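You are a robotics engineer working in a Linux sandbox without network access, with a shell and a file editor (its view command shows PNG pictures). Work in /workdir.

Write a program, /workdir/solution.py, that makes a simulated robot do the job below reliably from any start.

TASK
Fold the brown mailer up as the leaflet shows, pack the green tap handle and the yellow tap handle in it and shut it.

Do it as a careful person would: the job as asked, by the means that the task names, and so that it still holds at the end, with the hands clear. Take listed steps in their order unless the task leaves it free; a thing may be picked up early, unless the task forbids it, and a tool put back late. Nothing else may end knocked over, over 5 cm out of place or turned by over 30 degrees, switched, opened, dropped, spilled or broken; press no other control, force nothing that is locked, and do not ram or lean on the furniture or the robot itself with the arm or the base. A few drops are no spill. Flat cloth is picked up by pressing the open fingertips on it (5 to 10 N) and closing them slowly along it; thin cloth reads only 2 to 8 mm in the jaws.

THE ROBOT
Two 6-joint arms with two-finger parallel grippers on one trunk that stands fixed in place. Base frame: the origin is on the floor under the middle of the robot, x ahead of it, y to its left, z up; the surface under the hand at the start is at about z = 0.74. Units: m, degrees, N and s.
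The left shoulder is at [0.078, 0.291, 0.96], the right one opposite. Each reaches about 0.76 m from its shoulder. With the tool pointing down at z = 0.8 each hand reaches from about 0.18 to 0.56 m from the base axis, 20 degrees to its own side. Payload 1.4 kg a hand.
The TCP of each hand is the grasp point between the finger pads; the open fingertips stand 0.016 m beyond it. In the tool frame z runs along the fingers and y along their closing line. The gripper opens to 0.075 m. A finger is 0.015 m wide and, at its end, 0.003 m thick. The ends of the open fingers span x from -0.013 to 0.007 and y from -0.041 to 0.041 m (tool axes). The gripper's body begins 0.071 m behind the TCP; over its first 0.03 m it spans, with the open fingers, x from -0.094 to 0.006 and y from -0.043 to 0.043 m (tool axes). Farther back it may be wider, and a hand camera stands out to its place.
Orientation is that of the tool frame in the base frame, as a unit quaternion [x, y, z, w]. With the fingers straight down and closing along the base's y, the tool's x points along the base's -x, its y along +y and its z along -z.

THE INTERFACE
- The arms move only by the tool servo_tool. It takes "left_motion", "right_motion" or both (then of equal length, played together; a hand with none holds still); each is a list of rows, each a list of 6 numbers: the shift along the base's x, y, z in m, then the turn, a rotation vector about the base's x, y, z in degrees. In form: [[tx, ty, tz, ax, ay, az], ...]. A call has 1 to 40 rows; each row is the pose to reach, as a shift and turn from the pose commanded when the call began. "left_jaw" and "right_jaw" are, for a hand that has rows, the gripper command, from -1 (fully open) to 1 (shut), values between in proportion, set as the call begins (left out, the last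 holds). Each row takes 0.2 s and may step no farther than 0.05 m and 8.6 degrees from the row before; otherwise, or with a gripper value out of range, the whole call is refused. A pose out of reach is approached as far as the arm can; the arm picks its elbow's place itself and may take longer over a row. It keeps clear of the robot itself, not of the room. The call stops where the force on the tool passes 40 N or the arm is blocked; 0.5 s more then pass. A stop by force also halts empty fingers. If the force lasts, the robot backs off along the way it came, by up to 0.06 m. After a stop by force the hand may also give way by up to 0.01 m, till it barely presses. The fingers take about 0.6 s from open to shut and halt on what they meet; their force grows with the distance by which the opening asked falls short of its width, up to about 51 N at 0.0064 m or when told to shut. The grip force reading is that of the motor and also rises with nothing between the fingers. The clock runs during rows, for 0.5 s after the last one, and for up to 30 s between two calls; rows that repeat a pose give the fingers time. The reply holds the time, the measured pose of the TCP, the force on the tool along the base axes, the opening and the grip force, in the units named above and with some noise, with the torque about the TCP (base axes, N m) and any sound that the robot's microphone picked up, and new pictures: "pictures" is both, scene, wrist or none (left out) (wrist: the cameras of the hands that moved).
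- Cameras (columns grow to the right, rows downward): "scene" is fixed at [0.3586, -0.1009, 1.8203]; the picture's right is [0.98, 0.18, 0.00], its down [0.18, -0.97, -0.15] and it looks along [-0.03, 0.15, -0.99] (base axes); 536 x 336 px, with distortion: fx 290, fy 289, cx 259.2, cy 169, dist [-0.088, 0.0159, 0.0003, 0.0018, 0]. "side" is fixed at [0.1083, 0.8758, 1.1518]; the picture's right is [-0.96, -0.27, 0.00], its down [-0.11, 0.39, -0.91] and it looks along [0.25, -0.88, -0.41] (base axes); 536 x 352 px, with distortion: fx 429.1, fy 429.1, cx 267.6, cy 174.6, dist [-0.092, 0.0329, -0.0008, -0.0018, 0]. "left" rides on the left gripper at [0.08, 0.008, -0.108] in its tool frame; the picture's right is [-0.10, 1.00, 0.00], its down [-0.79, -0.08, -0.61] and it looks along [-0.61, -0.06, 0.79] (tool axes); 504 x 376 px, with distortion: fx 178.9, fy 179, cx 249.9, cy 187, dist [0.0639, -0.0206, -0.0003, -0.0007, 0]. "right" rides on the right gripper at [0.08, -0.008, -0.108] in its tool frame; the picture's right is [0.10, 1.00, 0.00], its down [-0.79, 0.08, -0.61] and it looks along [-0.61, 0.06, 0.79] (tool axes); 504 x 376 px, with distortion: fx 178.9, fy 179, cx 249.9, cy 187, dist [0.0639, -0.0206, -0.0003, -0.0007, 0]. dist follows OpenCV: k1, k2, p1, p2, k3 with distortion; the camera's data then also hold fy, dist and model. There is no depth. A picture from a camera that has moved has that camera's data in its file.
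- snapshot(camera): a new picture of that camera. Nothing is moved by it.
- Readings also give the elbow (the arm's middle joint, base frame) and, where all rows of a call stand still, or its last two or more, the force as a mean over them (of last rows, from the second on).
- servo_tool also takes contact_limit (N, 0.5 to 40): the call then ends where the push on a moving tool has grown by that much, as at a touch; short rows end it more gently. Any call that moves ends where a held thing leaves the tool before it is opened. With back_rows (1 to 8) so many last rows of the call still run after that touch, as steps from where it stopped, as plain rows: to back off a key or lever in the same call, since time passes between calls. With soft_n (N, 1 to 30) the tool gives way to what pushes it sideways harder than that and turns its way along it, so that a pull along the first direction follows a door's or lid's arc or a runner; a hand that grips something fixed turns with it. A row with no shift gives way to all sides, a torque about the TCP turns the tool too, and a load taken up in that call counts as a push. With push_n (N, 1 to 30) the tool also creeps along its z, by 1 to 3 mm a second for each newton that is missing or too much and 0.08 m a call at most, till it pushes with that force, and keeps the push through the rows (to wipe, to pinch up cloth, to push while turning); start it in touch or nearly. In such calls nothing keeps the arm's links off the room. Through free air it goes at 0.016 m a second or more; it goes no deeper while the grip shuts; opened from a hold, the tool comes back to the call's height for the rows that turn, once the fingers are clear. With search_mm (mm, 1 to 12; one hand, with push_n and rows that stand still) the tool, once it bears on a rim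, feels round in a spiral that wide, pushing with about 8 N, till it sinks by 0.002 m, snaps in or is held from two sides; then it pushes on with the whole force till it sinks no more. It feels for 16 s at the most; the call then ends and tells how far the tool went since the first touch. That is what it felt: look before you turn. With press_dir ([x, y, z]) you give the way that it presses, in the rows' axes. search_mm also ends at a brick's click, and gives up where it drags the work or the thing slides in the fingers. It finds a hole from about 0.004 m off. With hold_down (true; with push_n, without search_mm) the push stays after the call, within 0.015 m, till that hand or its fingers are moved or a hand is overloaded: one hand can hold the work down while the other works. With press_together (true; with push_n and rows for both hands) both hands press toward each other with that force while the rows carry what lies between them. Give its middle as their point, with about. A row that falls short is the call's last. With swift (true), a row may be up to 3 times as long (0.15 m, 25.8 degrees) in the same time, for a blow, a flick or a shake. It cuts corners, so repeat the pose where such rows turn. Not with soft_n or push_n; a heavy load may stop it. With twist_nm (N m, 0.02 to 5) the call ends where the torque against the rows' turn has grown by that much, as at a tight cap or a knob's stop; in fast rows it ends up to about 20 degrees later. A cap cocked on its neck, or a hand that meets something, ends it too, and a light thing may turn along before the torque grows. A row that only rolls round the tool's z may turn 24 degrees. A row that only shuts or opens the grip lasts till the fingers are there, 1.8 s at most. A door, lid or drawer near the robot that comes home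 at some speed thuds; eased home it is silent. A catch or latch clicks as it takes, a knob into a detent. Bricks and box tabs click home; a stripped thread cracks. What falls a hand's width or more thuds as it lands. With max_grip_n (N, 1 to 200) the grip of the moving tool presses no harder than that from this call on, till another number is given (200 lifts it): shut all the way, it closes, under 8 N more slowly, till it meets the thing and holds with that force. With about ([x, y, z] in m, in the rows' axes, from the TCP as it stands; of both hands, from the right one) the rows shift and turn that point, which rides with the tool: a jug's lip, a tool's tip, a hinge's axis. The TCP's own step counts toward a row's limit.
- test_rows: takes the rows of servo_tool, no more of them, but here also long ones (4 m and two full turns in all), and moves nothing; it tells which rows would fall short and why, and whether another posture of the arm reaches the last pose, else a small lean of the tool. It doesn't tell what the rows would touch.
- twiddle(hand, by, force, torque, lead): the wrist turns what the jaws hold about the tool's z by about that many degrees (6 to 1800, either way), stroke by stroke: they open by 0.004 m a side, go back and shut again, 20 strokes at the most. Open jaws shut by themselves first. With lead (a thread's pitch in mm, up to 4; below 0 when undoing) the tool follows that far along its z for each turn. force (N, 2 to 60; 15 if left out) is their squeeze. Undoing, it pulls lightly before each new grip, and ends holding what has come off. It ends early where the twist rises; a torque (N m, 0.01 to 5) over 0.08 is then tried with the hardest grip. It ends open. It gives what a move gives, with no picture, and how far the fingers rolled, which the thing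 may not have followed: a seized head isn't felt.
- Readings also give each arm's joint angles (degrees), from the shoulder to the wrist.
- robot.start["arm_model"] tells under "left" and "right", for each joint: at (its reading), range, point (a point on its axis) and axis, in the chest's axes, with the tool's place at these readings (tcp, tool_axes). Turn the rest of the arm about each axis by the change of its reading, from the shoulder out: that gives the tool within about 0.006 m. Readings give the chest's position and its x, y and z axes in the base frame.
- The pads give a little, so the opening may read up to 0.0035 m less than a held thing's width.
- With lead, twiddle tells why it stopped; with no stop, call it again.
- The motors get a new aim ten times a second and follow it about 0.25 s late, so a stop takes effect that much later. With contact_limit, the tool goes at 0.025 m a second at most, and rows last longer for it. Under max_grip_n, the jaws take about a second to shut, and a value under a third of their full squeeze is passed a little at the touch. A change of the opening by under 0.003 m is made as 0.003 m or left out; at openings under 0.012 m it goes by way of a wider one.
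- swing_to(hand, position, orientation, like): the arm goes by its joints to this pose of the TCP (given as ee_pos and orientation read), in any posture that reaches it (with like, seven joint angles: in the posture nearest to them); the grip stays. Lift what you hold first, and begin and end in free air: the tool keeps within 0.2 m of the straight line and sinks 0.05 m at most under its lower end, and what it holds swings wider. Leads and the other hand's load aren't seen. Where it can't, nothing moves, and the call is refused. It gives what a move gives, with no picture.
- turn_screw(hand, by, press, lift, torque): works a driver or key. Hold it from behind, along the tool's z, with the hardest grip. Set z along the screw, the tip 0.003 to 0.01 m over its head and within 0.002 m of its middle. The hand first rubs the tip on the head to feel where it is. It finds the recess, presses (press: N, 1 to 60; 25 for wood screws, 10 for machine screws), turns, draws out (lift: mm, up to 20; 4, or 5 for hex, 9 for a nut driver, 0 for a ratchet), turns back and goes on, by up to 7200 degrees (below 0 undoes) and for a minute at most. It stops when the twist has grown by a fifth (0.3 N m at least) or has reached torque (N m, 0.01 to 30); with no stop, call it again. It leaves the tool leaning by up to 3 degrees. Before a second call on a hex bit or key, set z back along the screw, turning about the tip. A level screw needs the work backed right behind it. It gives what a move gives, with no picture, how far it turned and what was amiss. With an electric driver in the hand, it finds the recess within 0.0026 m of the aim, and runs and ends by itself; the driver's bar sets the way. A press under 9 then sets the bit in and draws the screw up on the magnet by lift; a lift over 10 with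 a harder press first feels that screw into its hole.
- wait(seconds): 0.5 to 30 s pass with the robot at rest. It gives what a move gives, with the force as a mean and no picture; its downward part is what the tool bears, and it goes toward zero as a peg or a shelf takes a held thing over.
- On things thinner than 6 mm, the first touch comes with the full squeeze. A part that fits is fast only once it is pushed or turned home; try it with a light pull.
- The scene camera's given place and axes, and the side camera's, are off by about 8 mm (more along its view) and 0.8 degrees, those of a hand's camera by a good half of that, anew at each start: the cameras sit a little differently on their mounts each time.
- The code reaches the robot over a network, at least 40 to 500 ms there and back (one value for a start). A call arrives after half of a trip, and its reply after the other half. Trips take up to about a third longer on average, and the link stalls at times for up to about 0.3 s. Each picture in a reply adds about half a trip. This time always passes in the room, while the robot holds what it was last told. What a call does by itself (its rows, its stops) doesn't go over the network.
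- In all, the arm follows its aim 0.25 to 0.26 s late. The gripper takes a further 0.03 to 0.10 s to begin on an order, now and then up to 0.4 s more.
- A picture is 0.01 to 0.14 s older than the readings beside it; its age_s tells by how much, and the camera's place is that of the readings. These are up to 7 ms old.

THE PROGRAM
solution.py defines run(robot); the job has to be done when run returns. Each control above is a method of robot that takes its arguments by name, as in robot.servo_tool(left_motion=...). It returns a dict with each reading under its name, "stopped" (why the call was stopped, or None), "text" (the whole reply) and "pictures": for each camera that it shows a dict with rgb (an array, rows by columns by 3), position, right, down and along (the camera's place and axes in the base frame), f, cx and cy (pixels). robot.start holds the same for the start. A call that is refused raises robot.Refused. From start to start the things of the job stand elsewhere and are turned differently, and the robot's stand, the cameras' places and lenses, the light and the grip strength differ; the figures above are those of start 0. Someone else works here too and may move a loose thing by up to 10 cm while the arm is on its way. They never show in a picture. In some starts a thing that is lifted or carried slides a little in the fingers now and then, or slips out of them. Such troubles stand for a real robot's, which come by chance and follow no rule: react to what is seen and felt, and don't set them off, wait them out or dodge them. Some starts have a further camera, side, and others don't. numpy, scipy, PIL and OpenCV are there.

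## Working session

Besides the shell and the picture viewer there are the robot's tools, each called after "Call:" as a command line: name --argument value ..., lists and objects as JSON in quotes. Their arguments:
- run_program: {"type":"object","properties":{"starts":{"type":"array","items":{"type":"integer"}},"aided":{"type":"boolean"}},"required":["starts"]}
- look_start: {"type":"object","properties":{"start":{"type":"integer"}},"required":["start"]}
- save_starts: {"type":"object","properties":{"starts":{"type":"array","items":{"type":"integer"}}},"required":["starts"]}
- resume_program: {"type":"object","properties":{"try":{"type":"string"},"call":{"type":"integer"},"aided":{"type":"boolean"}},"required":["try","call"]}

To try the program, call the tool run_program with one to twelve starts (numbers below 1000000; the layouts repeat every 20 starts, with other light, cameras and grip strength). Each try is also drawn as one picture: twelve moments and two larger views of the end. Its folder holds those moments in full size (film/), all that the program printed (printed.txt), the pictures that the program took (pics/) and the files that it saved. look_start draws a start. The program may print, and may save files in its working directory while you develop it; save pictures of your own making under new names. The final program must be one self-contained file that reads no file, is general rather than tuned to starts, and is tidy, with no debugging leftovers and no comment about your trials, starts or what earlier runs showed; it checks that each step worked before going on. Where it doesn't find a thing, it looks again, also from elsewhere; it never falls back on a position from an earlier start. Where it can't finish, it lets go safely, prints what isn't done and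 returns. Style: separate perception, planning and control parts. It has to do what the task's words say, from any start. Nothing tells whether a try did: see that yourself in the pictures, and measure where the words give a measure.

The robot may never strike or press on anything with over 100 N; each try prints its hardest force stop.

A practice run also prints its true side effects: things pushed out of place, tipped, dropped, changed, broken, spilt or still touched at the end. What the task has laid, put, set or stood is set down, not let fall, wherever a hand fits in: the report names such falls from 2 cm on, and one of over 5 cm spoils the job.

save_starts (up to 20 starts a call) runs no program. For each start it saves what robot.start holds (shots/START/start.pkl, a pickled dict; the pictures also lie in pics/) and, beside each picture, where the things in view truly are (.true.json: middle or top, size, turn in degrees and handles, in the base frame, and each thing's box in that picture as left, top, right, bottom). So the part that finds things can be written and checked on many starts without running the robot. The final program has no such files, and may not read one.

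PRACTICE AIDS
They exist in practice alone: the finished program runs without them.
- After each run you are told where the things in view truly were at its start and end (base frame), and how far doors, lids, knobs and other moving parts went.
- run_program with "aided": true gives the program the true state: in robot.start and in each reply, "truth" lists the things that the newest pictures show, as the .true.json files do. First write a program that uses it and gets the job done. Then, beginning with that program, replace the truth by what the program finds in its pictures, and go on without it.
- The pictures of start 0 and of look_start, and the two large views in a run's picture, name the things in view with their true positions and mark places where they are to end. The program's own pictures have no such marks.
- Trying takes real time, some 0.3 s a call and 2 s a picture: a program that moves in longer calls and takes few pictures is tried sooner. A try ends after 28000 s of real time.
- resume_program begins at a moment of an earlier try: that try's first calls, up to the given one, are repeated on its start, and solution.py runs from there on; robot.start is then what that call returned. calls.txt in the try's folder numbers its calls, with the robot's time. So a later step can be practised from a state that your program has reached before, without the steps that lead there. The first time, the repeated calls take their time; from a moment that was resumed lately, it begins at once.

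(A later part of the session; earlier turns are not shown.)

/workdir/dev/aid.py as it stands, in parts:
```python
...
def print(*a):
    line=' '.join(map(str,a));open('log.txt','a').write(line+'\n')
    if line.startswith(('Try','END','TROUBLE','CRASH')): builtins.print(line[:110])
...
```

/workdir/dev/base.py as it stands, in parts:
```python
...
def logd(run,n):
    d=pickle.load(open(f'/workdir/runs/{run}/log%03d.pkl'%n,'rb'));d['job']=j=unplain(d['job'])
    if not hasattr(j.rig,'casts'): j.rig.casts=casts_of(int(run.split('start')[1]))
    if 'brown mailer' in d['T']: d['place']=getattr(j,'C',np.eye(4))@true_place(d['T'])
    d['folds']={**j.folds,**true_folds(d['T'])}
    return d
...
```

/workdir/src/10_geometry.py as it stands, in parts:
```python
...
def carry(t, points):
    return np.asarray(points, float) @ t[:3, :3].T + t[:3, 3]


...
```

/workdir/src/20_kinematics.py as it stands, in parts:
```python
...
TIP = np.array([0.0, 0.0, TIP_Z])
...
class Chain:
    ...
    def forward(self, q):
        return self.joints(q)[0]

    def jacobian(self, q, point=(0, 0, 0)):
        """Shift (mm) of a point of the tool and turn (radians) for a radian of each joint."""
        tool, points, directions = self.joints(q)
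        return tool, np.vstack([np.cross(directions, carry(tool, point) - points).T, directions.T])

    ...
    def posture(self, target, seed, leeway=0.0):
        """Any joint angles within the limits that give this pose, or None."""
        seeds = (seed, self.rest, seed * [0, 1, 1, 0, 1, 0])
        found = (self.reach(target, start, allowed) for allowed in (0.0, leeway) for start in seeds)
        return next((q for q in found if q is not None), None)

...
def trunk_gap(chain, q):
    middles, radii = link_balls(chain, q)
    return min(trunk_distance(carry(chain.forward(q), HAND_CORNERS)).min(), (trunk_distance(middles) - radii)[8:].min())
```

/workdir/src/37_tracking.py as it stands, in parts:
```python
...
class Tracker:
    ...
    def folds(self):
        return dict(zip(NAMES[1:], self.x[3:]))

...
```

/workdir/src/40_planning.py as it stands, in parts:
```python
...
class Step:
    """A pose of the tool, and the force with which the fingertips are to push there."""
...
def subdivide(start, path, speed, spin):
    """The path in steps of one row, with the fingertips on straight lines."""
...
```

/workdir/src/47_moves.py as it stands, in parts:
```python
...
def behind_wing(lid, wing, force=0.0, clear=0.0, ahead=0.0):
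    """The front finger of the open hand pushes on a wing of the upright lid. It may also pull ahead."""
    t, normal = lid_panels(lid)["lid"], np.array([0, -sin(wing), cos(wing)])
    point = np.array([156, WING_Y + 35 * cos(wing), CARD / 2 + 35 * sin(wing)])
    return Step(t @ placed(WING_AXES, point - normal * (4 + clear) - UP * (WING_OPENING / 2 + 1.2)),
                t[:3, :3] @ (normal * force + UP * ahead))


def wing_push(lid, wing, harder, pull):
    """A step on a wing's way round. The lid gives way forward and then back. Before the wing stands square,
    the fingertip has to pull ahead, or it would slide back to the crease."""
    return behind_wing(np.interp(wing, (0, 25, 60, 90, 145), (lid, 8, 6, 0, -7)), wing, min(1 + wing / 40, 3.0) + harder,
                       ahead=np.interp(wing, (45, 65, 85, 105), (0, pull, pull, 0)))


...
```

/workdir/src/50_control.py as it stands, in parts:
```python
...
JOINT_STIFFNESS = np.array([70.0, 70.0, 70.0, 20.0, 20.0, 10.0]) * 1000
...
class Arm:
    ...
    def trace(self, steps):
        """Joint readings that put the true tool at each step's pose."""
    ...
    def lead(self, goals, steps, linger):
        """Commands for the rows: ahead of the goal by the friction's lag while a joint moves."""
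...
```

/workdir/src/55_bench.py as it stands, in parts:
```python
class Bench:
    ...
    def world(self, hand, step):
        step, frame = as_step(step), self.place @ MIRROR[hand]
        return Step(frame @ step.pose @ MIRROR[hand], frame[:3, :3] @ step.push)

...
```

```bash
cd /workdir; cat dev/aid.py; cat dev/wing.sh; cat dev/lib.py | head -60; ls dev; cat src/20_kinematics.py
```

```text
class Spy:
    """keeps the newest pictures and truth"""
    def __init__(s,robot): s.r=robot;s.start=robot.start;s.Refused=robot.Refused;s.pics={};s.T={};s.calls=0;s.t=0
    def __getattr__(s,n):
        def f(**k):
            r=getattr(s.r,n)(**k);s.calls+=1;s.t=r.get('time_s',s.t)
            if n=='snapshot':
                c=k['camera'];p=dict(r['pictures'][c]);p['rgb']=cv2.imencode('.png',np.asarray(p['rgb'],np.uint8))[1];s.pics[c]=p;s.T.update(truth(r))
            if n!='snapshot' and 'click' in r['text']: print('  CLICK',s.calls,[l[:90] for l in r['text'].split('\n') if 'click' in l])
            if n=='snapshot': pass
            elif r.get('stopped'): print('  STOP',r['stopped'][:100])
            elif 'out of reach' in r['text']: print('  REACH',[l for l in r['text'].split('\n') if 'reach' in l])
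            return r
        return f
def short(folds,was=None):
    return ' '.join(f"{AB[k]}={a:.0f}" for k,a in folds.items() if abs(a-(was or {}).get(k,0))>(1.6 if was else .6))
def caller():
    fs=[f.name for f in traceback.extract_stack() if hasattr(Job,f.name) and f.name not in('survey','measure','look','go','follow','__init__','peek')]
    return fs[-1] if fs else '?'
class Traced(Rig):
    def move(s,paths,*a,**k):
        Rig.move(s,paths,*a,**k)
        if not k.get('free') and 'job' in NOW: NOW['job'].peek(list(paths)[0])
NOW={}
class Aided(Job):
    C=np.eye(4);n=0;last={}
    def log(s,kind,**d):
        spy=s.rig.robot;s.n+=1
        pickle.dump(dict(kind=kind,by=caller(),job=plain(s),pics=dict(spy.pics),T=dict(spy.T),**d),open('log%03d.pkl'%s.n,'wb'));spy.pics={};spy.T={}
    def calibrate(s):
        spy=s.rig.robot;look=s.rig.look;V=[]
        def keep(c): v=look(c);V.append((c,spy.pics[c],v.joints,v.opening));return v
        s.rig.look=keep;before=plain(s.place)
        try: Job.calibrate(s)
        finally: del s.rig.look;s.log('cal',views=V,before=before)
        s.rig.look('scene')
        if 'brown mailer' in spy.T:
            t=true_place(spy.T);s.C=s.place@inverse(t);print('cal: place off',place_of(s.place)-place_of(t),'leaflet',place_of(s.leaflet))
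    def measure(s,views,changed):
        spy=s.rig.robot;T=dict(spy.T);s.log('survey',changed=changed);F=true_folds(T);was=s.place;t0=time.process_time()
        place,folds,fit=track(views,s.place,s.folds,changed,s.locked)
        e=place_of(place)-place_of(s.C@true_place(T)) if 'brown mailer' in T else np.full(3,np.nan)
        bad=' '.join(f"{AB[k]}~{folds[k]:.0f}/{a:.0f}" for k,a in F.items() if abs(folds[k]-a)>3.5)
        print(f"{s.n} {caller()} c{spy.calls} {place_of(place).round(1).tolist()} d{(place_of(place)-place_of(was)).round().astype(int).tolist()} e{e.round(1).tolist()} fit{fit:.0f}",short(F,s.last),'|',bad);s.last={**s.last,**F}
        if fit<50: raise Trouble("the pictures do not show the mailer as it should be")
        s.place,s.folds=place,folds
    def regauge(s,c,grasp):
        g=Job.regauge(s,c,grasp);T=s.rig.robot.T.get(c+' tap handle');a=s.rig.arms[HANDLES[c]]
        if T: print('  regauge',c,round(g[0,3],1),'true',(inverse(s.C@planar(T['centre'][0]*1000,T['centre'][1]*1000,T['yaw']))@a.pose)[:2,3].round(1),'o',round(a.opening,1))
        return g
    def peek(s,hand,force=False):
        if caller() not in TRACE and not force: return
        spy=s.rig.robot;spy.T={}
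        for c in PEEK or (hand,): spy.snapshot(camera=c)
        F=true_folds(spy.T);P=place_of(inverse(s.place)@s.C@true_place(spy.T)).round() if 'brown mailer' in spy.T else np.zeros(3)
        I=lambda v:','.join(str(int(round(x))) for x in v);a=s.rig.arms[hand]
        print(f'  c{spy.calls}',hand[0],I(carry(s.local(hand,True),TIP)),'m'+I(a.miss),'p'+I(a.push),f'o{a.opening:.0f}','box'+I(P) if np.abs(P).max()>0 else '',short(F,s.last));s.last={**s.last,**F}
    def locate(s,c):
        Job.locate(s,c);T=s.rig.robot.T.get(c+' tap handle');s.log('handle',colour=c)
        if T: print(f'{s.n} {c}',place_of(s.handles[c]).round().tolist(),'off',wrap(place_of(s.handles[c])-place_of(s.C@planar(T['centre'][0]*1000,T['centre'][1]*1000,T['yaw']))).round(1).tolist())
    def nudge_blank(s):
        Job.nudge_blank(s);T=s.rig.robot.T
        print('  nudged',place_of(s.place).round(),place_of(s.C@true_place(T)).round() if 'brown mailer' in T else '')
    def poke(s,hand,points,*a):
        r=Job.poke(s,hand,points,*a)
        if r: print('  poked',hand,points[0].round(),points[-1].round())
        return r
    def pinch(s,hand,what,*a):
        try: Job.pinch(s,hand,what,*a)
        finally: print('  pinch',what,round(s.rig.arms[hand].opening,1))
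    def release(s):
        e=sys.exc_info()[1];print('  at',[f'{f.name}:{f.lineno}' for f in traceback.extract_tb(e.__traceback__)][1:]) if e else 0
        spy=s.rig.robot;spy.T={}
        for c in ('scene',*HANDS): spy.snapshot(camera=c)
        print('  state',short(true_folds(spy.T)));s.log('fail');Job.release(s)
import sys,builtins
def print(*a):
    line=' '.join(map(str,a));open('log.txt','a').write(line+'\n')
    if line.startswith(('Try','END','TROUBLE','CRASH')): builtins.print(line[:110])
TRACE=();PEEK=HANDS;GOES=HANDS;RESUME=None;UNTIL=99
def run(robot):
    spy=Spy(robot);first=0
    if RESUME:
        d=pickle.load(open('/workdir/runs/%s/step%02d.pkl'%RESUME,'rb'));job=unplain(d['job']);job.rig.robot=spy;first=RESUME[1];spy.calls=d['calls']
    else: job=Aided(Traced(spy))
    NOW["job"]=job
    for k,(what,step) in list(enumerate(STEPS))[first:UNTIL]:
        if k>first:
            job.rig.call('wait',seconds=0.5);pickle.dump(dict(job=plain(job),calls=spy.calls),open('step%02d.pkl'%k,'wb'))
        print(f'== {k} {what} call {spy.calls} t {spy.t:.0f}')
        try:
            if not persist(job,what,getattr(Aided,step.__name__)): print('TROUBLE',k,what);return
        except Exception as e:
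            print('CRASH',k,repr(e));print(traceback.format_exc());return
    print('END t',spy.t)
#!/bin/bash
sed -n '/== 12/,/== 13/p' /workdir/runs/$1*/log.txt | grep -v "^ *at\|state\|fold_wings\|near wall" | awk '/^  c[0-9]/{n++; if(n>=7&&n<=14) {$1="";sub(/o5[0-9] /,"");sub(/box[^ ]* ?/,""); print} ; next} {n=0; print}' | cut -c1-90
import pickle, os, time, traceback
np.set_printoptions(precision=2,suppress=True,linewidth=200)
def truth(r):
    return {t['name'].replace('brown mailer ',''):t for t in r.get('truth',[])}
TN={'back':'back wall','front':'front wall','lid':'lid','tuck':'tuck flap'};AB={'back':'B','front':'F','lid':'lid','tuck':'tuck'}
for s_,S_ in(('left','L'),('right','R')):
    for a_,b_,c_ in(('back ear','back ear','be'),('front ear','front ear','fe'),('outer','outer wall','o'),('top','wall top','t'),('inner','inner wall','i'),('wing','lid wing','w')):
        TN[f'{s_} {a_}']=f'{s_} {b_}';AB[f'{s_} {a_}']=S_+c_
def true_folds(T): return {k:T[n]['now'] for k,n in TN.items() if n in T}
def true_place(T):
    m=T['brown mailer']; return planar(m['centre'][0]*1000,m['centre'][1]*1000,m['yaw']+90)
def plain(x):
    if isinstance(x,dict): return {k:plain(v) for k,v in x.items()}
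    if isinstance(x,(list,tuple)): return type(x)(plain(v) for v in x)
    if type(x).__name__ in('Job','Aided','Rig','Traced','Arm','Chain','Belief'): return {'__class':type(x).__name__,**{k:plain(v) for k,v in x.__dict__.items() if k!='robot'}}
    return x
def unplain(x):
    if isinstance(x,dict):
        d={k:unplain(v) for k,v in x.items()}
        if '__class' in d:
            c=globals()[d.pop('__class')];o=c.__new__(c);o.__dict__=d
            if 'offsets' in d: o.nominal=o.chain;o.chain=o.chain.corrected(d.pop('offsets'))
            return o
        return d
    if isinstance(x,(list,tuple)): return type(x)(unplain(v) for v in x)
    return x
def overlay(v,M,folds={},scale=1):
    im=cv2.resize(np.uint8(np.clip(v.rgb[...,::-1],0,255)*(0.7+0.3*v.clear[...,None])),None,fx=scale,fy=scale,interpolation=cv2.INTER_CUBIC)
    for k,t in panel_poses(folds).items():
        c=np.array([[*p[:2],CARD/2] for p in PANELS[k][3]]);c=np.vstack([c,c[:1]])
        pts=np.vstack([np.linspace(a,b,max(2,int(np.linalg.norm(a-b)/3))) for a,b in zip(c,c[1:])])
        w=carry(M@t,pts);w=w[carry(inverse(v.pose),w)[:,2]>20]
        for p in (v.project(w)+0.5)*scale-0.5: cv2.circle(im,(int(round(p[0])),int(round(p[1]))),0,(255,255,0))
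    return im
R.pkl
a1.py
a2.py
a3.py
a4.py
a5.py
a6.py
a7.py
a8.py
a9.py
aid.py
all.py
base.py
cal4.pkl
cal_0.3145_0.1058_178.900.pkl
cal_0.3406_0.2032_178.900.pkl
cover.py
d1.py
d10.py
d11.py
d2.py
d3.py
d4.py
d5.py
d6.py
d7.py
d8.py
d9.py
design.py
dry.py
e1.py
e10.py
e11.py
e12.py
e13.py
e14.py
e15.py
e16.py
e17.py
e18.py
e19.py
e2.py
e20.py
e21.py
e22.py
e23.py
e24.py
e25.py
e26.py
e27.py
e28.py
e29.py
e3.py
e30.py
e31.py
e32.py
e33.py
e34.py
e4.py
e5.py
e6.py
e7.py
e8.py
e9.py
ed.py
edge.py
fit0.py
grid.py
h1.py
h2.py
h3.py
h4.py
h5.py
h6.py
hs.pkl
kin0.py
l.py
lab.py
lib.py
lib0.py
lid.py
nud.py
p1.py
pc.py
pr.sh
pure_101.py
rect.py
rolls.py
scan.py
sheet.py
src_old
t1.py
t10.py
t11.py
t12.py
t13.py
t2.py
t3.py
t4.py
t5.py
t6.py
t7.py
t8.py
t9.py
top.py
top2.py
wing.sh
x1.py
x2.py
x3.py
x4.py
# ======================================================================================
# Kinematics
# ======================================================================================

JOINTS = [0, 1, 3, 4, 5, 6]
TIP_Z = 16.0
TIP = np.array([0.0, 0.0, TIP_Z])
LEEWAY = 8.0
JAW_SPAN = 75.0
LEAST_ELBOW = 20.0  # the arm is straight at 14 degrees


class Chain:
    """An arm's kinematics, from the model that the robot gives of itself."""

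    def __init__(self, model, chest):
        self.rest = np.array(model["at"])[JOINTS]
        self.limits = np.array(model["range"], float)[JOINTS]
        self.limits[2, 0] = LEAST_ELBOW
        self.points = carry(chest, np.array(model["point"])[JOINTS] * 1000)
        self.axes = unit(np.array(model["axis"])[JOINTS]) @ chest[:3, :3].T
        x, _, z = model["tool_axes"]
        self.tool = chest @ pose(axes(z, x), np.array(model["tcp"]) * 1000)

    def corrected(self, offsets):
        """The chain of an arm whose joints truly stand so far beyond their readings."""
        chain = copy(self)
        chain.rest = self.rest - offsets
        return chain

    def joints(self, q):
        """The tool's pose, and a point on each joint's axis and that axis."""
        r, t = np.eye(3), np.zeros(3)
        points, directions = np.empty((6, 3)), np.empty((6, 3))
        for i in range(6):
            points[i], directions[i] = r @ self.points[i] + t, r @ self.axes[i]
            r = r @ rotation(self.axes[i] * (q[i] - self.rest[i]))
            t = points[i] - r @ self.points[i]
        return pose(r, t) @ self.tool, points, directions

    def forward(self, q):
        return self.joints(q)[0]

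    def jacobian(self, q, point=(0, 0, 0)):
        """Shift (mm) of a point of the tool and turn (radians) for a radian of each joint."""
        tool, points, directions = self.joints(q)
        return tool, np.vstack([np.cross(directions, carry(tool, point) - points).T, directions.T])

    def weight(self, q):
        """Roughly the torque (N mm) that the arm's weight puts on each joint."""
        tool, points, directions = self.joints(q)
        middles = np.array([(points[1] + points[2]) / 2, (points[2] + points[3]) / 2, points[4],
                            carry(tool, (-30, 0, -100))])
        borne = np.arange(6)[:, None] <= [1, 2, 3, 5]
        return (np.cross(directions[:, None], middles - points[:, None])[..., 2] * borne) @ [-13.7, -9.8, -4.9, -7.8]

    def solve(self, target, seed):
        """Joint angles near the seed that give this pose, or None."""
        q = np.array(seed, float)
        weight = np.array([1, 1, 1, 200, 200, 200.0])
        for _ in range(40):
            tool, jacobian = self.jacobian(q)
            error = weight * np.r_[target[:3, 3] - tool[:3, 3],
                                   np.radians(rotation_vector(target[:3, :3] @ tool[:3, :3].T))]
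            if np.abs(error).max() < 0.01:
                return q
            a = jacobian * weight[:, None]
            step = np.degrees(np.linalg.solve(a.T @ a + np.eye(6), a.T @ error))
            q += step * min(1.0, 20.0 / np.abs(step).max())
        return None

    def reach(self, target, seed, leeway=0.0):
        """Joint angles near the seed and within the limits that give this pose, or None.
        At a limit the fingertips keep their place, and the tool may be turned by the leeway."""
        def errors(q):
            tool = self.forward(q)
            return np.r_[5 * (carry(tool, TIP) - carry(target, TIP)), rotation_vector(target @ inverse(tool))]

        q = self.solve(target, seed)
        if q is not None and self.margin(q) > 2:
            return q
        if leeway:
            low, high = (self.limits + [2, -2]).T
            fit = least_squares(errors, np.clip(seed, low + 0.1, high - 0.1), bounds=(low, high), max_nfev=30)
            return fit.x if np.linalg.norm(fit.fun) < leeway else None

    def posture(self, target, seed, leeway=0.0):
        """Any joint angles within the limits that give this pose, or None."""
        seeds = (seed, self.rest, seed * [0, 1, 1, 0, 1, 0])
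        found = (self.reach(target, start, allowed) for allowed in (0.0, leeway) for start in seeds)
        return next((q for q in found if q is not None), None)

    def margin(self, q):
        """Degrees that are left to the nearest joint limit."""
        return min((q - self.limits[:, 0]).min(), (self.limits[:, 1] - q).min())


def box_points(low, high, spacing=10.0):
    """Points on the faces of a box."""
    ticks = [np.linspace(a, b, max(2, int(round((b - a) / spacing)) + 1)) for a, b in zip(low, high)]
    grid = np.stack(np.meshgrid(*ticks), axis=-1).reshape(-1, 3)
    return grid[((grid == low) | (grid == high)).any(axis=1)]


def finger_points(opening):
    """Points on the finger on the tool's +y side, in the tool's frame."""
    profile = np.array([(16, -4, 2.3), (0, -19, 4.9), (-10, -29, 6.8), (-30, -50, 14), (-40, -68, 18.5),
                        (-50, -94, 23), (-58, -94, 24)])
    points = []
    for z in np.r_[np.arange(16, -10, -3.0), np.arange(-10, -59, -6.0)]:
        heel, thick = (np.interp(-z, -profile[:, 0], profile[:, k]) for k in (1, 2))
        for x in np.linspace(heel, 7, int((7 - heel) / (3 if z > -10 else 7)) + 2):
            points += [(x, opening / 2 + t, z) for t in (0, thick)]
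    return np.array(points)


@lru_cache
def hand_parts(opening):
    """Points on each of the gripper's parts, in the tool's frame: fingers, body, motors, camera."""
    angles, heights = lattice(np.arange(0, 360, 20), np.arange(-190, -85, 10)).T
    finger = finger_points(opening)
    return [finger, finger * [1, -1, 1], box_points((-94, -43, -88), (6, 43, -58)),
            np.c_[-44 + 30 * cos(angles), 30 * sin(angles), heights],
            box_points((-10, -12, -122), (70, 12, -106)), box_points((68, -20, -122), (94, 20, -95))]


def hand_cloud(opening):
    return np.vstack(hand_parts(round(opening)))


def link_balls(chain, q):
    """Middles and radii of balls that cover the arm's links and wrist motors."""
    _, points, directions = chain.joints(q)
    middles = [*np.linspace(points[1], points[2], 8), *np.linspace(points[2], points[3], 10),
               points[3] + 15 * directions[3], points[3] - 15 * directions[3],
               *(points[4] + reach * directions[4] for reach in (-40, -15, 10, 32))]
    return np.array(middles), np.array([45.0] * 8 + [40.0] * 12 + [38.0] * 4)


BALL = unit(box_points((-1, -1, -1), (1, 1, 1), 0.4))


def arm_parts(chain, q, opening):
    """Points on each of an arm's parts, in the base frame."""
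    middles, radii = link_balls(chain, q)
    balls = middles[:, None] + radii[:, None, None] * BALL
    return ([carry(chain.forward(q), part) for part in hand_parts(round(opening))]
            + [link.reshape(-1, 3) for link in np.split(balls, [8, 20])])


def trunk_distance(points):
    """Distance from the space that the robot keeps free before its trunk."""
    beyond = np.stack([points[:, 0] - 165.0, points[:, 2] - 915.0, np.abs(points[:, 1]) - 450.0], axis=1)
    return np.linalg.norm(np.maximum(beyond, 0), axis=1) + np.minimum(beyond.max(axis=1), 0)


HAND_CORNERS = hand_cloud(JAW_SPAN)[ConvexHull(hand_cloud(JAW_SPAN)).vertices]


def trunk_gap(chain, q):
    middles, radii = link_balls(chain, q)
    return min(trunk_distance(carry(chain.forward(q), HAND_CORNERS)).min(), (trunk_distance(middles) - radii)[8:].min())
```

```bash
cd /workdir; ls runs | tail -30; for n in 103 104; do echo RUN $n; sed -n '/== 12/,/== 13/p' runs/$n*/log.txt | cut -c1-120; done
```

```text
095_start234
095_start235
095_start239
095_start243
095_start310
096_start220
097_start228
098_start228
099_start228
100_start228
101_start400
101_start401
101_start402
101_start403
101_start404
101_start405
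101_start406
101_start407
101_start408
101_start409
101_start410
101_start411
102_start405
102_start406
102_start407
102_start410
102_start427
102_start430
103_start427
104_start407
RUN 103
RUN 104
== 12 fold the wings call 872 t 0
  c879 l 90,129,102 m-2,-1,-1 p0,0,0 o54 box1,0,0 
  c883 l 78,129,104 m0,-1,0 p-1,0,0 o54 box1,0,0 Lw=7
  c887 l 69,128,107 m-1,-1,0 p-1,0,0 o54 box1,0,0 Lw=10
  c891 l 63,127,107 m-2,-1,-1 p-2,-1,0 o54 box1,0,0 
  c895 l 60,125,107 m-4,-2,-1 p-2,-1,0 o54 box1,0,0 Lw=14
  c899 l 53,121,106 m-1,-1,0 p-2,-2,0 o54 box1,0,0 Lw=29
  c903 l 47,114,104 m2,2,1 p-3,-3,0 o54 box1,0,0 Lw=49
  c907 l 44,108,102 m2,3,2 p-2,-3,0 o54 box1,0,0 Lw=62
  c911 l 39,104,102 m6,3,2 p-2,-3,0 o54 box1,-1,0 Lw=76
  c915 l 39,99,104 m5,2,1 p-1,-2,0 o54 box1,-1,0 Lw=85
  c919 l 41,94,105 m4,2,0 p-1,-2,0 o54 box1,-1,0 lid=-1 Lw=92
  c923 l 42,89,106 m3,2,-1 p0,-2,0 o54 box1,-1,0 lid=-3 Lw=101
  c927 l 45,84,107 m2,2,-2 p1,-2,0 o54 box1,-1,0 lid=-6 Lw=109
  c931 l 49,79,106 m1,1,-1 p1,-2,0 o54 box1,-1,0 Lw=116
  c935 l 53,75,106 m0,0,-1 p1,-2,0 o54 box1,-1,0 lid=-8 Lw=124
  c939 l 59,70,107 m-2,0,-3 p2,-2,0 o54 box1,-1,0 lid=-11 Lw=133
  c943 l 63,67,106 m-2,0,-2 p2,-1,0 o54 box1,-1,0 tuck=46 Lw=140
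  c947 l 45,62,102 m0,-1,1 p0,0,0 o34 box1,-1,0 lid=-8
  c951 l 46,62,102 m3,-1,1 p0,0,0 o18 box1,-1,0 lid=-3 Lw=155
  c955 l 48,62,103 m2,-2,0 p0,0,0 o6 box0,-1,0 Lw=172
  pinch a folded wing 6.3
  c960 l 51,69,106 m3,-1,-1 p0,0,0 o54 box1,-1,0 lid=-6 Lw=132
  c964 l 48,112,106 m1,-1,-1 p0,0,0 o54 box1,-1,0 Lw=96
53 fold_wing c969 [369.6, 1.4, -1.2] d[-1, 0, 0] e[-1.8, 0.5, 0.5] fit169  | Rw~15/20
54 fold_wings c976 [372.1, 2.1, -0.9] d[3, 1, 0] e[-0.3, 0.3, 0.9] fit337  | 
  pinch the near wall 2.4
55 fold_wings c991 [373.8, -1.1, 1.7] d[-2, 3, 1] e[-1.5, 0.1, 0.5] fit185  | 
  c999 r 88,128,98 m1,1,3 p0,0,0 o54 box2,0,-1 
  c1003 r 76,127,101 m3,-1,4 p-1,0,0 o54 box2,0,-1 
  c1007 r 67,127,102 m1,0,4 p-1,0,0 o54 box2,0,-1 Rw=27
  c1011 r 60,126,103 m0,0,4 p-1,0,0 o54 box2,0,-1 Rw=31
  c1015 r 58,123,103 m-2,0,3 p-1,1,0 o54 box2,0,-1 
  c1019 r 54,120,100 m-1,0,5 p-1,1,0 o54 box2,0,-1 Rw=36
  c1023 r 49,116,99 m0,0,6 p-2,2,0 o54 box2,0,-1 Rw=47
  c1027 r 47,110,99 m-1,-1,5 p-2,2,0 o54 box2,0,-1 Rw=60
  c1031 r 44,106,98 m1,-1,6 p-2,2,0 o54 box2,0,-1 Rw=70
  c1035 r 44,102,99 m0,1,5 p-1,2,0 o54 box2,0,-1 Rw=78
  c1039 r 64,96,115 m-20,0,-11 p-1,2,0 o53 box2,0,-1 lid=12 Rw=43
  c1043 r 67,92,111 m-22,1,-6 p0,3,0 o53 box2,1,-1 Rw=39
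  c1047 r 68,92,108 m-21,6,-3 p1,3,0 o54 box1,1,-1 
  c1051 r 71,89,106 m-22,8,-1 p1,3,0 o54 box2,4,0 
  c1055 r 74,85,104 m-21,10,1 p1,2,0 o54 box3,6,1 
  c1059 r 76,68,117 m-19,-3,-13 p2,2,0 o54 box3,7,1 
  c1063 r 77,64,117 m-15,-3,-13 p2,1,0 o54 box3,7,1 
  c1067 r 67,65,112 m-22,4,-9 p0,0,0 o33 box3,7,1 
  c1071 r 61,64,109 m-12,3,-6 p0,0,0 o18 box3,7,1 
  c1075 r 53,64,104 m-3,3,-1 p0,0,0 o0 box3,7,1 lid=10
  pinch a folded wing 0.0
Try 1 to fold the wings: the right fingers did not get hold of a folded wing.
  at ['fold_wings:2439', 'fold_wing:2424', 'pinch:2633', 'pinch:1914']
  state F=90 lid=10 Lfe=90 Lo=90 Lt=83 Li=96 Lw=96 Rbe=90 Ro=90 Rt=82 Ri=98 Rw=38
TROUBLE 12 fold the wings
```

```bash
cd /workdir; grep -n "def fold_wing" -A22 dev/pure_101.py | head -50; grep -n "def behind_wing" -A16 dev/pure_101.py; cat src/10_geometry.py
```

```text
2412:    def fold_wing(self, hand):
2413-        """Pushes a wing round and squeezes it flat on the lid, so that it springs back to a right angle."""
2414-        lid = self.folds["lid"]
2415-        self.approach(hand, drawn_back(behind_wing(lid, 0, clear=14).pose, 38), WING_OPENING)
2416-        self.rig.settle(hand)
2417-        self.go(hand, [behind_wing(lid, 0, clear=14), behind_wing(lid, 0)], speed=10)
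2418-        arm, harder = self.rig.arms[hand], 0.0
2419-        for *angles, force in wing_pushes(lid):
2420-            self.go(hand, [behind_wing(*angles, force + harder)], speed=5)
2421-            harder = np.clip(harder + 0.15 * arm.miss @ unit(arm.push), -0.7, 2.0)
2422-        for opening, depth in ((34, 8), (18, 4), (0, 3)):
2423-            self.go(hand, [round_wing(depth)], opening, speed=6)
2424-        self.pinch(hand, "a folded wing", 4.0, 9.0)
2425-        self.go(hand, [behind_wing(0, 140)], WING_OPENING, speed=8)
2426-        self.go(hand, [behind_wing(0, angle, clear=3) for angle in range(130, 69, -10)], speed=10)
2427-        self.withdraw(hand, back=40)
2428-        self.survey(hand, {f"{hand} wing": 97, "lid": -1})
2429-        self.require(f"{hand} wing", 86)
2430-
2431:    def fold_wings(self):
2432-        for worker in HANDS:
2433-            holder = OTHER[worker]
2434-            if self.folds[f"{worker} wing"] < 86:
2435-                if holder not in self.holds:
2436-                    self.survey(worker)
2437-                    self.lead_box(holder, lid_work(holder))
2438-                    self.survey()
2439-                self.fold_wing(worker)
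2440-
2441-    def back_box(self, hand):
2442-        """Sets the fingertips against the back wall."""
2443-        self.approach(hand, shifted(backstop(clear=16).pose, (0, 60, 10)), 0)
2444-        self.go(hand, [backstop(clear=12)], speed=15)
2445-        self.rig.settle(hand)
2446-        self.go(hand, [backstop(clear=-5)], speed=4)
2447-        self.holds[hand] = "back wall"
2448-        self.survey()
2449-
2450-    def lead_tuck_in(self, worker, holder):
2451-        """Brings the lid half down, bends the tuck flap until it will pass behind the front wall, and leads it in."""
2452-        stop, rest = self.local(holder), (self.folds["lid"], self.folds["tuck"])
2453-        self.approach(worker, on_flap(*rest, clear=28), 60)
1405:def behind_wing(lid, wing, force=0.0, clear=0.0):
1406-    """The front finger of the open hand pushes on a wing of the upright lid. It pushes low down while the lid
1407-    gives way forward, and then higher up, where the wing is widest."""
1408-    t, normal = lid_panels(lid)["lid"], np.array([0, -sin(wing), cos(wing)])
1409-    way, height = np.interp(wing, (80, 105), (35, 32)), np.interp(wing, (60, 90), (154, 163))
1410-    point = np.array([height, WING_Y + way * cos(wing), CARD / 2 + way * sin(wing)])
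1411-    return Step(t @ placed(WING_AXES, point - normal * (4 + clear) - UP * (WING_OPENING / 2 + 1.2)),
1412-                t[:3, :3] @ normal * force)
1413-
1414-
1415-def wing_pushes(lid):
1416-    """The lid's angle, the wing's and the force that take a wing round. The lid gives way forward and then back."""
1417-    return [(np.interp(angle, [0, 25, 60, 90, 145], [lid, 8, 7, 0, -9]), angle, min(1 + angle / 40, 3.0))
1418-            for angle in range(10, 146, 9)]
1419-
1420-
1421-def round_wing(depth):
import re
from contextlib import suppress
from copy import copy
from functools import cached_property, lru_cache

import cv2
import numpy as np
from scipy.ndimage import gaussian_filter1d, map_coordinates
from scipy.optimize import least_squares
from scipy.sparse.csgraph import dijkstra
from scipy.spatial import ConvexHull, cKDTree


class Trouble(Exception):
    """A step cannot be done or did not work."""


class Unreachable(Trouble):
    """An arm cannot get to a pose."""


# ======================================================================================
# Geometry: lengths in mm, angles in degrees, poses as 4 x 4 matrices
# ======================================================================================

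HANDS = ("left", "right")
SIDE = {"left": 1, "right": -1}
OTHER = {"left": "right", "right": "left"}
TABLE_Z = 740.0


def sin(angle):
    return np.sin(np.radians(angle))


def cos(angle):
    return np.cos(np.radians(angle))


def wrap(angle):
    return (angle + 180.0) % 360.0 - 180.0


def unit(v):
    v = np.asarray(v, float)
    return v / (np.linalg.norm(v, axis=-1, keepdims=True) + 1e-12)


def rotation(vector):
    """Rotation matrix of a rotation vector."""
    return cv2.Rodrigues(np.radians(np.asarray(vector, float)))[0]


def rotation_vector(matrix):
    m = matrix[:3, :3]
    v = np.array([m[2, 1] - m[1, 2], m[0, 2] - m[2, 0], m[1, 0] - m[0, 1]]) / 2
    s, c = np.linalg.norm(v), (np.trace(m) - 1) / 2
    if c < -0.99:
        return np.degrees(cv2.Rodrigues(np.ascontiguousarray(m))[0].ravel())
    return np.degrees(v * (np.arctan2(s, c) / s if s > 1e-9 else 1.0))


def pose(matrix=None, position=(0, 0, 0)):
    t = np.eye(4)
    if matrix is not None:
        t[:3, :3] = matrix
    t[:3, 3] = position
    return t


def planar(x, y, yaw, z=TABLE_Z):
    return pose(rotation([0, 0, yaw]), (x, y, z))


def yaw_of(t):
    return np.degrees(np.arctan2(t[1, 0], t[0, 0]))


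def place_of(t):
    return np.array([t[0, 3], t[1, 3], yaw_of(t)])


def turn_about(point, vector):
    r = rotation(vector)
    return pose(r, point - r @ point)


def inverse(t):
    return pose(t[:3, :3].T, -t[:3, :3].T @ t[:3, 3])


def apart(a, b):
    """About how far the rim of a large thing goes between two places on the table."""
    return np.linalg.norm(place_of(inverse(a) @ b) * (1, 1, 4))


def carry(t, points):
    return np.asarray(points, float) @ t[:3, :3].T + t[:3, 3]


def axes(z, x):
    """Tool axes with the fingers along z and the flat side of the fingers toward x."""
    z = unit(z)
    x = unit(np.asarray(x, float) - z * np.dot(x, z))
    return np.stack([x, np.cross(z, x), z], axis=1)


# ======================================================================================
# The mailer. Its frame: origin on the table under the middle of the floor panel,
# x toward the lid, y along the long side, z up.
# ======================================================================================

CARD = 3.0
FRONT_X, BACK_X, LID_X, TUCK_X, BLANK_END = -51.5, 51.5, 112.6, 212.2, 266.5
EAR_Y, WING_Y, OUTER_Y, TOP_Y, INNER_Y, RIM_Y = 99.9, 91.9, 103.3, 164.3, 171.1, 230.0
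FRONT_EDGE = -113.0
CUT, FOLD = True, False


def mailer_panels():
    """name: (parent, point on the crease, axis of the crease, outline), parents first."""
    def whole(half, closing):
        back = [(x, -y, half[i - 1][2] if i else closing) for i, (x, y, _) in enumerate(half)]
        return half + back[::-1]

    panels = {
        "floor": (None, None, None, whole([(FRONT_X, OUTER_Y, FOLD), (BACK_X, OUTER_Y, FOLD)], FOLD)),
        "front": ("floor", (FRONT_X, 0), (0, 1), whole(
            [(-102.5, 2, CUT), (-104, 5.5, CUT), (-107.5, 9.3, CUT), (FRONT_EDGE, 11, CUT),
             (FRONT_EDGE, EAR_Y, FOLD), (FRONT_X, EAR_Y, FOLD)], CUT)),
        "back": ("floor", (BACK_X, 0), (0, -1), whole([(BACK_X, EAR_Y, FOLD), (LID_X, EAR_Y, FOLD)], FOLD)),
        "lid": ("back", (LID_X, 0), (0, -1), whole([(LID_X, WING_Y, FOLD), (TUCK_X, WING_Y, FOLD)], FOLD)),
        "tuck": ("lid", (TUCK_X, 0), (0, -1), whole(
            [(TUCK_X, 88.5, CUT), (248, 88.5, CUT), (256, 85, CUT), (263, 78, CUT), (BLANK_END, 68, CUT)], FOLD)),
    }
    sided = {
        "front ear": ("front", EAR_Y, [(-111.5, EAR_Y, CUT), (-111, 123, CUT), (-96, 146, CUT), (-58, 146, CUT),
                                       (-55, 143, CUT), (-55, EAR_Y, FOLD)]),
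        "back ear": ("back", EAR_Y, [(55, EAR_Y, CUT), (55, 143, CUT), (58, 146, CUT), (95, 146, CUT),
                                     (109.5, 124, CUT), (110.5, EAR_Y, FOLD)]),
        "wing": ("lid", WING_Y, [(115, WING_Y, CUT), (116, 101, CUT), (120, 112, CUT), (127, 122, CUT),
                                 (137, 131, CUT), (147, 138, CUT), (157, 144, CUT), (187, 144, CUT),
                                 (205.5, WING_Y, FOLD)]),
        "outer": ("floor", OUTER_Y, [(-52.5, OUTER_Y, CUT), (-52.5, TOP_Y, FOLD), (52.5, TOP_Y, CUT),
                                     (52.5, OUTER_Y, FOLD)]),
        "top": ("outer", TOP_Y, [(-48.5, TOP_Y, CUT), (-48.3, INNER_Y, FOLD), (48.3, INNER_Y, CUT),
                                 (48.5, TOP_Y, FOLD)]),
        "inner": ("top", INNER_Y, [(-48.3, INNER_Y, CUT), (-46, RIM_Y, CUT), (-10, RIM_Y, CUT), (-9, 233.5, CUT),
                                   (9, 233.5, CUT), (10, RIM_Y, CUT), (46, RIM_Y, CUT), (48.3, INNER_Y, FOLD)]),
    }
    for hand, s in SIDE.items():
        for name, (parent, y, outline) in sided.items():
            parent = parent if parent in panels else f"{hand} {parent}"
            panels[f"{hand} {name}"] = (parent, (0, s * y), (s, 0), [(u, s * v, cut) for u, v, cut in outline])
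    return panels


PANELS = mailer_panels()


def panel_poses(folds):
    """Where each panel is in the mailer's frame, as a move from its place in the flat blank."""
    poses = {}
    for name, (parent, point, axis, _) in PANELS.items():
        if parent is None:
            poses[name] = np.eye(4)
        else:
            poses[name] = poses[parent] @ turn_about(np.array([*point, CARD / 2]),
                                                     np.array([*axis, 0.0]) * folds.get(name, 0.0))
    return poses


def fill(corners, spacing):
    """Points all over a polygon, and along its sides."""
    corners = np.array([c[:2] for c in corners], np.float32)
    grid = np.stack(np.meshgrid(*map(np.arange, corners.min(axis=0), corners.max(axis=0), [spacing] * 2)), axis=-1)
    points = [p for p in grid.reshape(-1, 2) if cv2.pointPolygonTest(corners, tuple(map(float, p)), False) > 0]
    for a, b in zip(corners, np.roll(corners, -1, axis=0)):
        points += list(np.linspace(a, b, int(np.linalg.norm(b - a) / spacing) + 1, endpoint=False))
    return np.array(points)


def at_height(points, z):
    return np.c_[points, np.full(len(points), z)]


def lattice(xs, ys):
    return np.stack(np.meshgrid(xs, ys), axis=-1).reshape(-1, 2)


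PANEL_POINTS = {name: at_height(fill(panel[3], 5.0), CARD / 2) for name, panel in PANELS.items()}


def mailer_points(folds):
    return np.vstack([carry(t, PANEL_POINTS[name]) for name, t in panel_poses(folds).items()])


# ======================================================================================
# A tap handle. Its frame: origin on the table under its middle, x toward the paddle's end.
# The leaflet. Its frame: origin at the middle of its foot, x the way that it leans.
# ======================================================================================

HANDLES = {"green": "left", "yellow": "right"}
HANDLE_TOP, HANDLE_WIDTH = 18.0, 35.0
HANDLE_PROFILE = np.array([(-75, 8), (-61, 8), (-60, 9.5), (-29, 9.8), (-1, 17), (68, 19), (75, 14)])
HANDLE_OUTLINE = np.vstack([HANDLE_PROFILE, HANDLE_PROFILE[::-1] * [1, -1]])
HANDLE_POINTS = np.vstack([at_height(fill(HANDLE_OUTLINE, 8.0), z) for z in (0, HANDLE_TOP)])
LEAFLET_WIDTH, LEAFLET_LENGTH, LEAFLET_LEAN = 420.0, 297.0, 25.0
TABLE_DEPTH = 487.0  # from the leaflet's foot to the near edge


def on_leaflet(points):
    """Points given by their way up the leaflet and across it."""
    return np.c_[points[:, 0] * sin(LEAFLET_LEAN), points[:, 1], points[:, 0] * cos(LEAFLET_LEAN)]


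LEAFLET_POINTS = on_leaflet(lattice(np.linspace(0, LEAFLET_LENGTH, 31), np.linspace(-0.5, 0.5, 43) * LEAFLET_WIDTH))
```

```bash
cd /workdir; ls runs/104_start407 | head; sed -n '1030,1042p' runs/104_start407/calls.txt | cut -c1-600; cat dev/pc.py; ls runs/104_start407/pics | tail -5
```

```text
calls.txt
film
film.png
log.txt
log053.pkl
log054.pkl
log055.pkl
log056.pkl
pics
printed.txt
1030 1417.0 s snapshot
1031 1417.2 s snapshot
1032 1418.6 s servo_tool
1033 1418.7 s snapshot
1034 1418.8 s snapshot
1035 1419.0 s snapshot
1036 1420.4 s servo_tool
1037 1420.5 s snapshot
1038 1420.6 s snapshot
1039 1420.8 s snapshot
1040 1422.2 s servo_tool
1041 1422.3 s snapshot
1042 1422.4 s snapshot
import sys,glob,cv2,numpy as np
def pics(run):
    d='/workdir/runs/'+run
    calls=[int(l.split()[0]) for l in open(d+'/calls.txt') if 'snapshot' in l]
    fs=sorted((f for f in glob.glob(d+'/pics/*.png') if not f.split('/')[-1].startswith('000')),key=lambda f:int(f.split('/')[-1].split('_')[0]))
    return dict(zip(calls[len(calls)-len(fs):],fs))
if __name__=='__main__':
    ims=[]
    for a in sys.argv[1:]:
        run,cs=a.split(':');P=pics(run)
        for c in cs.split(','):
            im=cv2.imread(P[int(c)]);im=cv2.resize(im,(504,376));cv2.putText(im,run[-3:]+' '+c,(5,20),0,.6,(0,0,255),2);ims.append(im)
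    cols=3;rows=(len(ims)+2)//3;W=np.zeros((376*rows,504*cols,3),np.uint8)
    for k,i in enumerate(ims): W[376*(k//3):376*(k//3+1),504*(k%3):504*(k%3+1)]=i
    cv2.imwrite('/workdir/v/s.png',W)
996_left.png
998_scene.json
998_scene.png
999_right.json
999_right.png
```

```bash
cd /workdir; python3 dev/pc.py 104_start407:1022,1030,1034,1038,1035,1039
```

```text
(no output)
```

View /workdir/v/s.png

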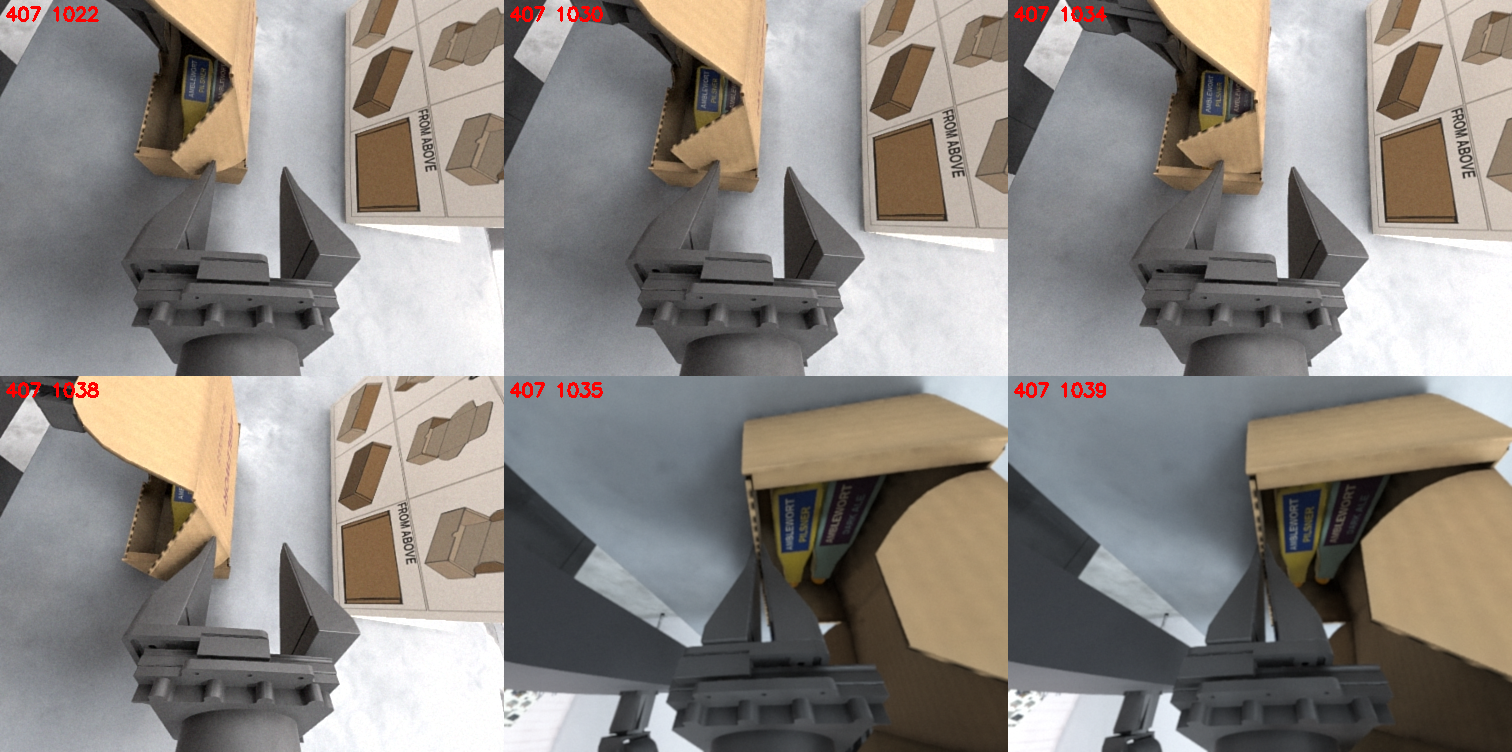

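```bash
cd /workdir/dev; cat base.py; cat > w1.py <<'E'
from base import *
d=logd('104_start407',55);job=d['job']
hand='right';arm=job.rig.arms[hand]
lid=job.folds['lid'];print(lid,arm.lags)
arm.goal=arm.chain.posture(job.world(hand,behind_wing(lid,0)).pose,arm.q);arm.q=arm.goal.copy();arm.push=np.zeros(3)
for angle in range(10,146,9):
    st=job.world(hand,wing_push(lid,angle,0,0.8))
    own=subdivide(Step(arm.target,arm.push),[st],5,6)
    goals=arm.trace(own);aims,way=arm.lead(goals,own,1)
    tip=lambda q:carry(arm.chain.forward(q),TIP)
    print(angle,goals[-1].round(1),'way',way.round(1),'lead',(tip(aims[-2])-tip(goals[-1])).round(1),'rest',(tip(aims[-1])-tip(goals[-1])).round(1),len(own),round(trunk_gap(arm.nominal,aims[-1])))
    arm.goal=goals[-1];arm.push=st.push;arm.q=arm.goal.copy()
J=arm.chain.jacobian(arm.q,TIP)[1][:3];print((J*np.pi/180).round(1));print(J/JOINT_STIFFNESS@J.T)
E
python3 w1.py
```

```text
import pickle,glob,re,sys
for f_ in sorted(glob.glob('/workdir/src/[1-5]*.py'))+['/workdir/dev/lib.py']: exec(compile(open(f_).read(),f_,'exec'))
def load(st): return pickle.load(open(f'/workdir/shots/{st}/start.pkl','rb'))
class Aided(Job): pass
class Traced(Rig): pass
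def logged(run,n):
    d=pickle.load(open(glob.glob(f'/workdir/runs/{run:03d}_*')[0]+'/log%03d.pkl'%n,'rb'));d['job']=j=unplain(d['job'])
    if 'brown mailer' in d['T']: d['place']=getattr(j,'C',np.eye(4))@true_place(d['T'])
    d['folds']={**j.folds,**true_folds(d['T'])}
    return d
def logd(run,n):
    d=pickle.load(open(f'/workdir/runs/{run}/log%03d.pkl'%n,'rb'));d['job']=j=unplain(d['job'])
    if not hasattr(j.rig,'casts'): j.rig.casts=casts_of(int(run.split('start')[1]))
    if 'brown mailer' in d['T']: d['place']=getattr(j,'C',np.eye(4))@true_place(d['T'])
    d['folds']={**j.folds,**true_folds(d['T'])}
    return d
@lru_cache
def casts_of(st): return {c:colour_cast(p['rgb']) for c,p in load(st)['pictures'].items()}
class Fake:
    def __init__(s,pics): s.pics=pics
    def snapshot(s,camera):
        p=dict(s.pics[camera]);p['rgb']=cv2.imdecode(p['rgb'],1);return {'pictures':{camera:p}}
def views_of(d):
    j=d['job'];j.rig.robot=Fake(d['pics']);return [j.rig.look(c) for c in ('scene',*HANDS)]
def tile(ims,cols):
    h=max(i.shape[0] for i in ims);w=max(i.shape[1] for i in ims);rows=(len(ims)+cols-1)//cols
    W=np.zeros((h*rows,w*cols,3),np.uint8)
    for k,i in enumerate(ims): W[h*(k//cols):h*(k//cols)+i.shape[0],w*(k%cols):w*(k%cols)+i.shape[1]]=i
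    return W
-6.367669255501294 [[ 0.74  1.39 -1.64  4.77  1.09  0.57]
 [ 0.21 -0.36  5.98 -0.99  1.06  1.31]]
10 [ 0.5 44.9 97.1 41.2 38.5 91.8] way [ 0. -1.  1. -1. -1. -1.] lead [ 2.   3.8 14.9] rest [-3.1  1.7  0.3] 3 205
19 [  0.5  41.  104.3  32.7  38.4  91.9] way [ 1. -1.  1. -1. -1.  1.] lead [-0.2  9.7 13.7] rest [-4.2  2.4 -0.4] 2 201
28 [  0.7  38.4 109.3  26.6  38.3  92.2] way [ 1. -1.  1. -1. -1.  1.] lead [-1.3 10.5 13. ] rest [-5.1  3.2 -0.8] 2 195
37 [  1.1  37.9 110.5  26.   38.4  92.8] way [ 1.  -1.   1.  -1.   0.2  1. ] lead [-1.2  8.9  6.9] rest [-5.7  4.  -0.6] 2 194
46 [  1.6  37.4 111.6  25.2  38.4  93.7] way [ 1.  -1.   1.  -1.   0.3  1. ] lead [-1.6  9.7  6.6] rest [-6.1  4.8 -0.3] 2 192
55 [  2.2  37.  112.6  24.4  38.5  94.7] way [ 1.  -1.   1.  -1.   0.4  1. ] lead [-2.8 10.5  5.8] rest [-7.4  5.7 -0.4] 2 190
64 [  2.9  36.8 112.8  24.3  38.6  95.9] way [ 1.  -1.   1.  -0.1  0.3  1. ] lead [-1.7 11.8  6.5] rest [-8.2  6.6 -0.2] 2 189
73 [  3.7  37.1 112.2  25.4  38.6  97.2] way [ 1.   1.  -1.   1.  -0.1  1. ] lead [ 7.9 14.1  6.3] rest [-7.6  7.2  0.7] 2 190
82 [  4.5  37.5 111.4  26.5  38.6  98.6] way [ 1.   1.  -1.   1.  -0.3  1. ] lead [ 8.7 15.2  8.6] rest [-6.3  7.4  1.8] 2 190
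91 [  5.3  38.  110.4  27.7  38.6 100. ] way [ 1.   1.  -1.   1.  -0.3  1. ] lead [11.  14.8  9.8] rest [-3.8  7.   3.1] 2 191
100 [  6.1  38.4 109.6  28.   38.6 101.4] way [ 1.   1.  -1.   1.   0.1  1. ] lead [14.  13.4  8.9] rest [-0.9  6.3  4.3] 2 194
109 [  6.9  38.9 108.6  28.6  38.6 102.8] way [ 1.  1. -1.  1. -0.  1.] lead [16.  13.1 10.4] rest [1.5 5.5 5.2] 2 196
118 [  7.7  39.6 107.2  29.3  38.5 104.1] way [ 1.   1.  -1.   1.  -0.2  1. ] lead [17.2 12.9 12. ] rest [3.1 4.8 5.6] 2 198
127 [  8.4  40.5 105.6  30.2  38.4 105.2] way [ 1.   1.  -1.   1.  -0.4  1. ] lead [18.3 12.5 13.1] rest [4.7 3.9 5.9] 2 199
136 [  8.9  41.6 103.6  31.4  38.3 106.2] way [ 1.   1.  -1.   1.  -0.6  1. ] lead [19.2 11.9 14.1] rest [6.1 2.9 6. ] 2 201
145 [  9.4  42.9 101.4  32.9  38.2 107. ] way [ 1.   1.  -1.   1.  -0.9  1. ] lead [19.9 11.1 15. ] rest [7.3 1.8 5.9] 2 202
[[-4.  -2.  -5.3 -2.5  0.4  0.8]
 [ 6.6 -0.3 -0.8 -0.4 -1.2  0. ]
 [ 0.  -6.8 -3.6 -0.3 -3.  -0.1]]
[[ 3.53 -0.94  1.48]
 [-0.94  2.35  0.85]
 [ 1.48  0.85  4.29]]
```

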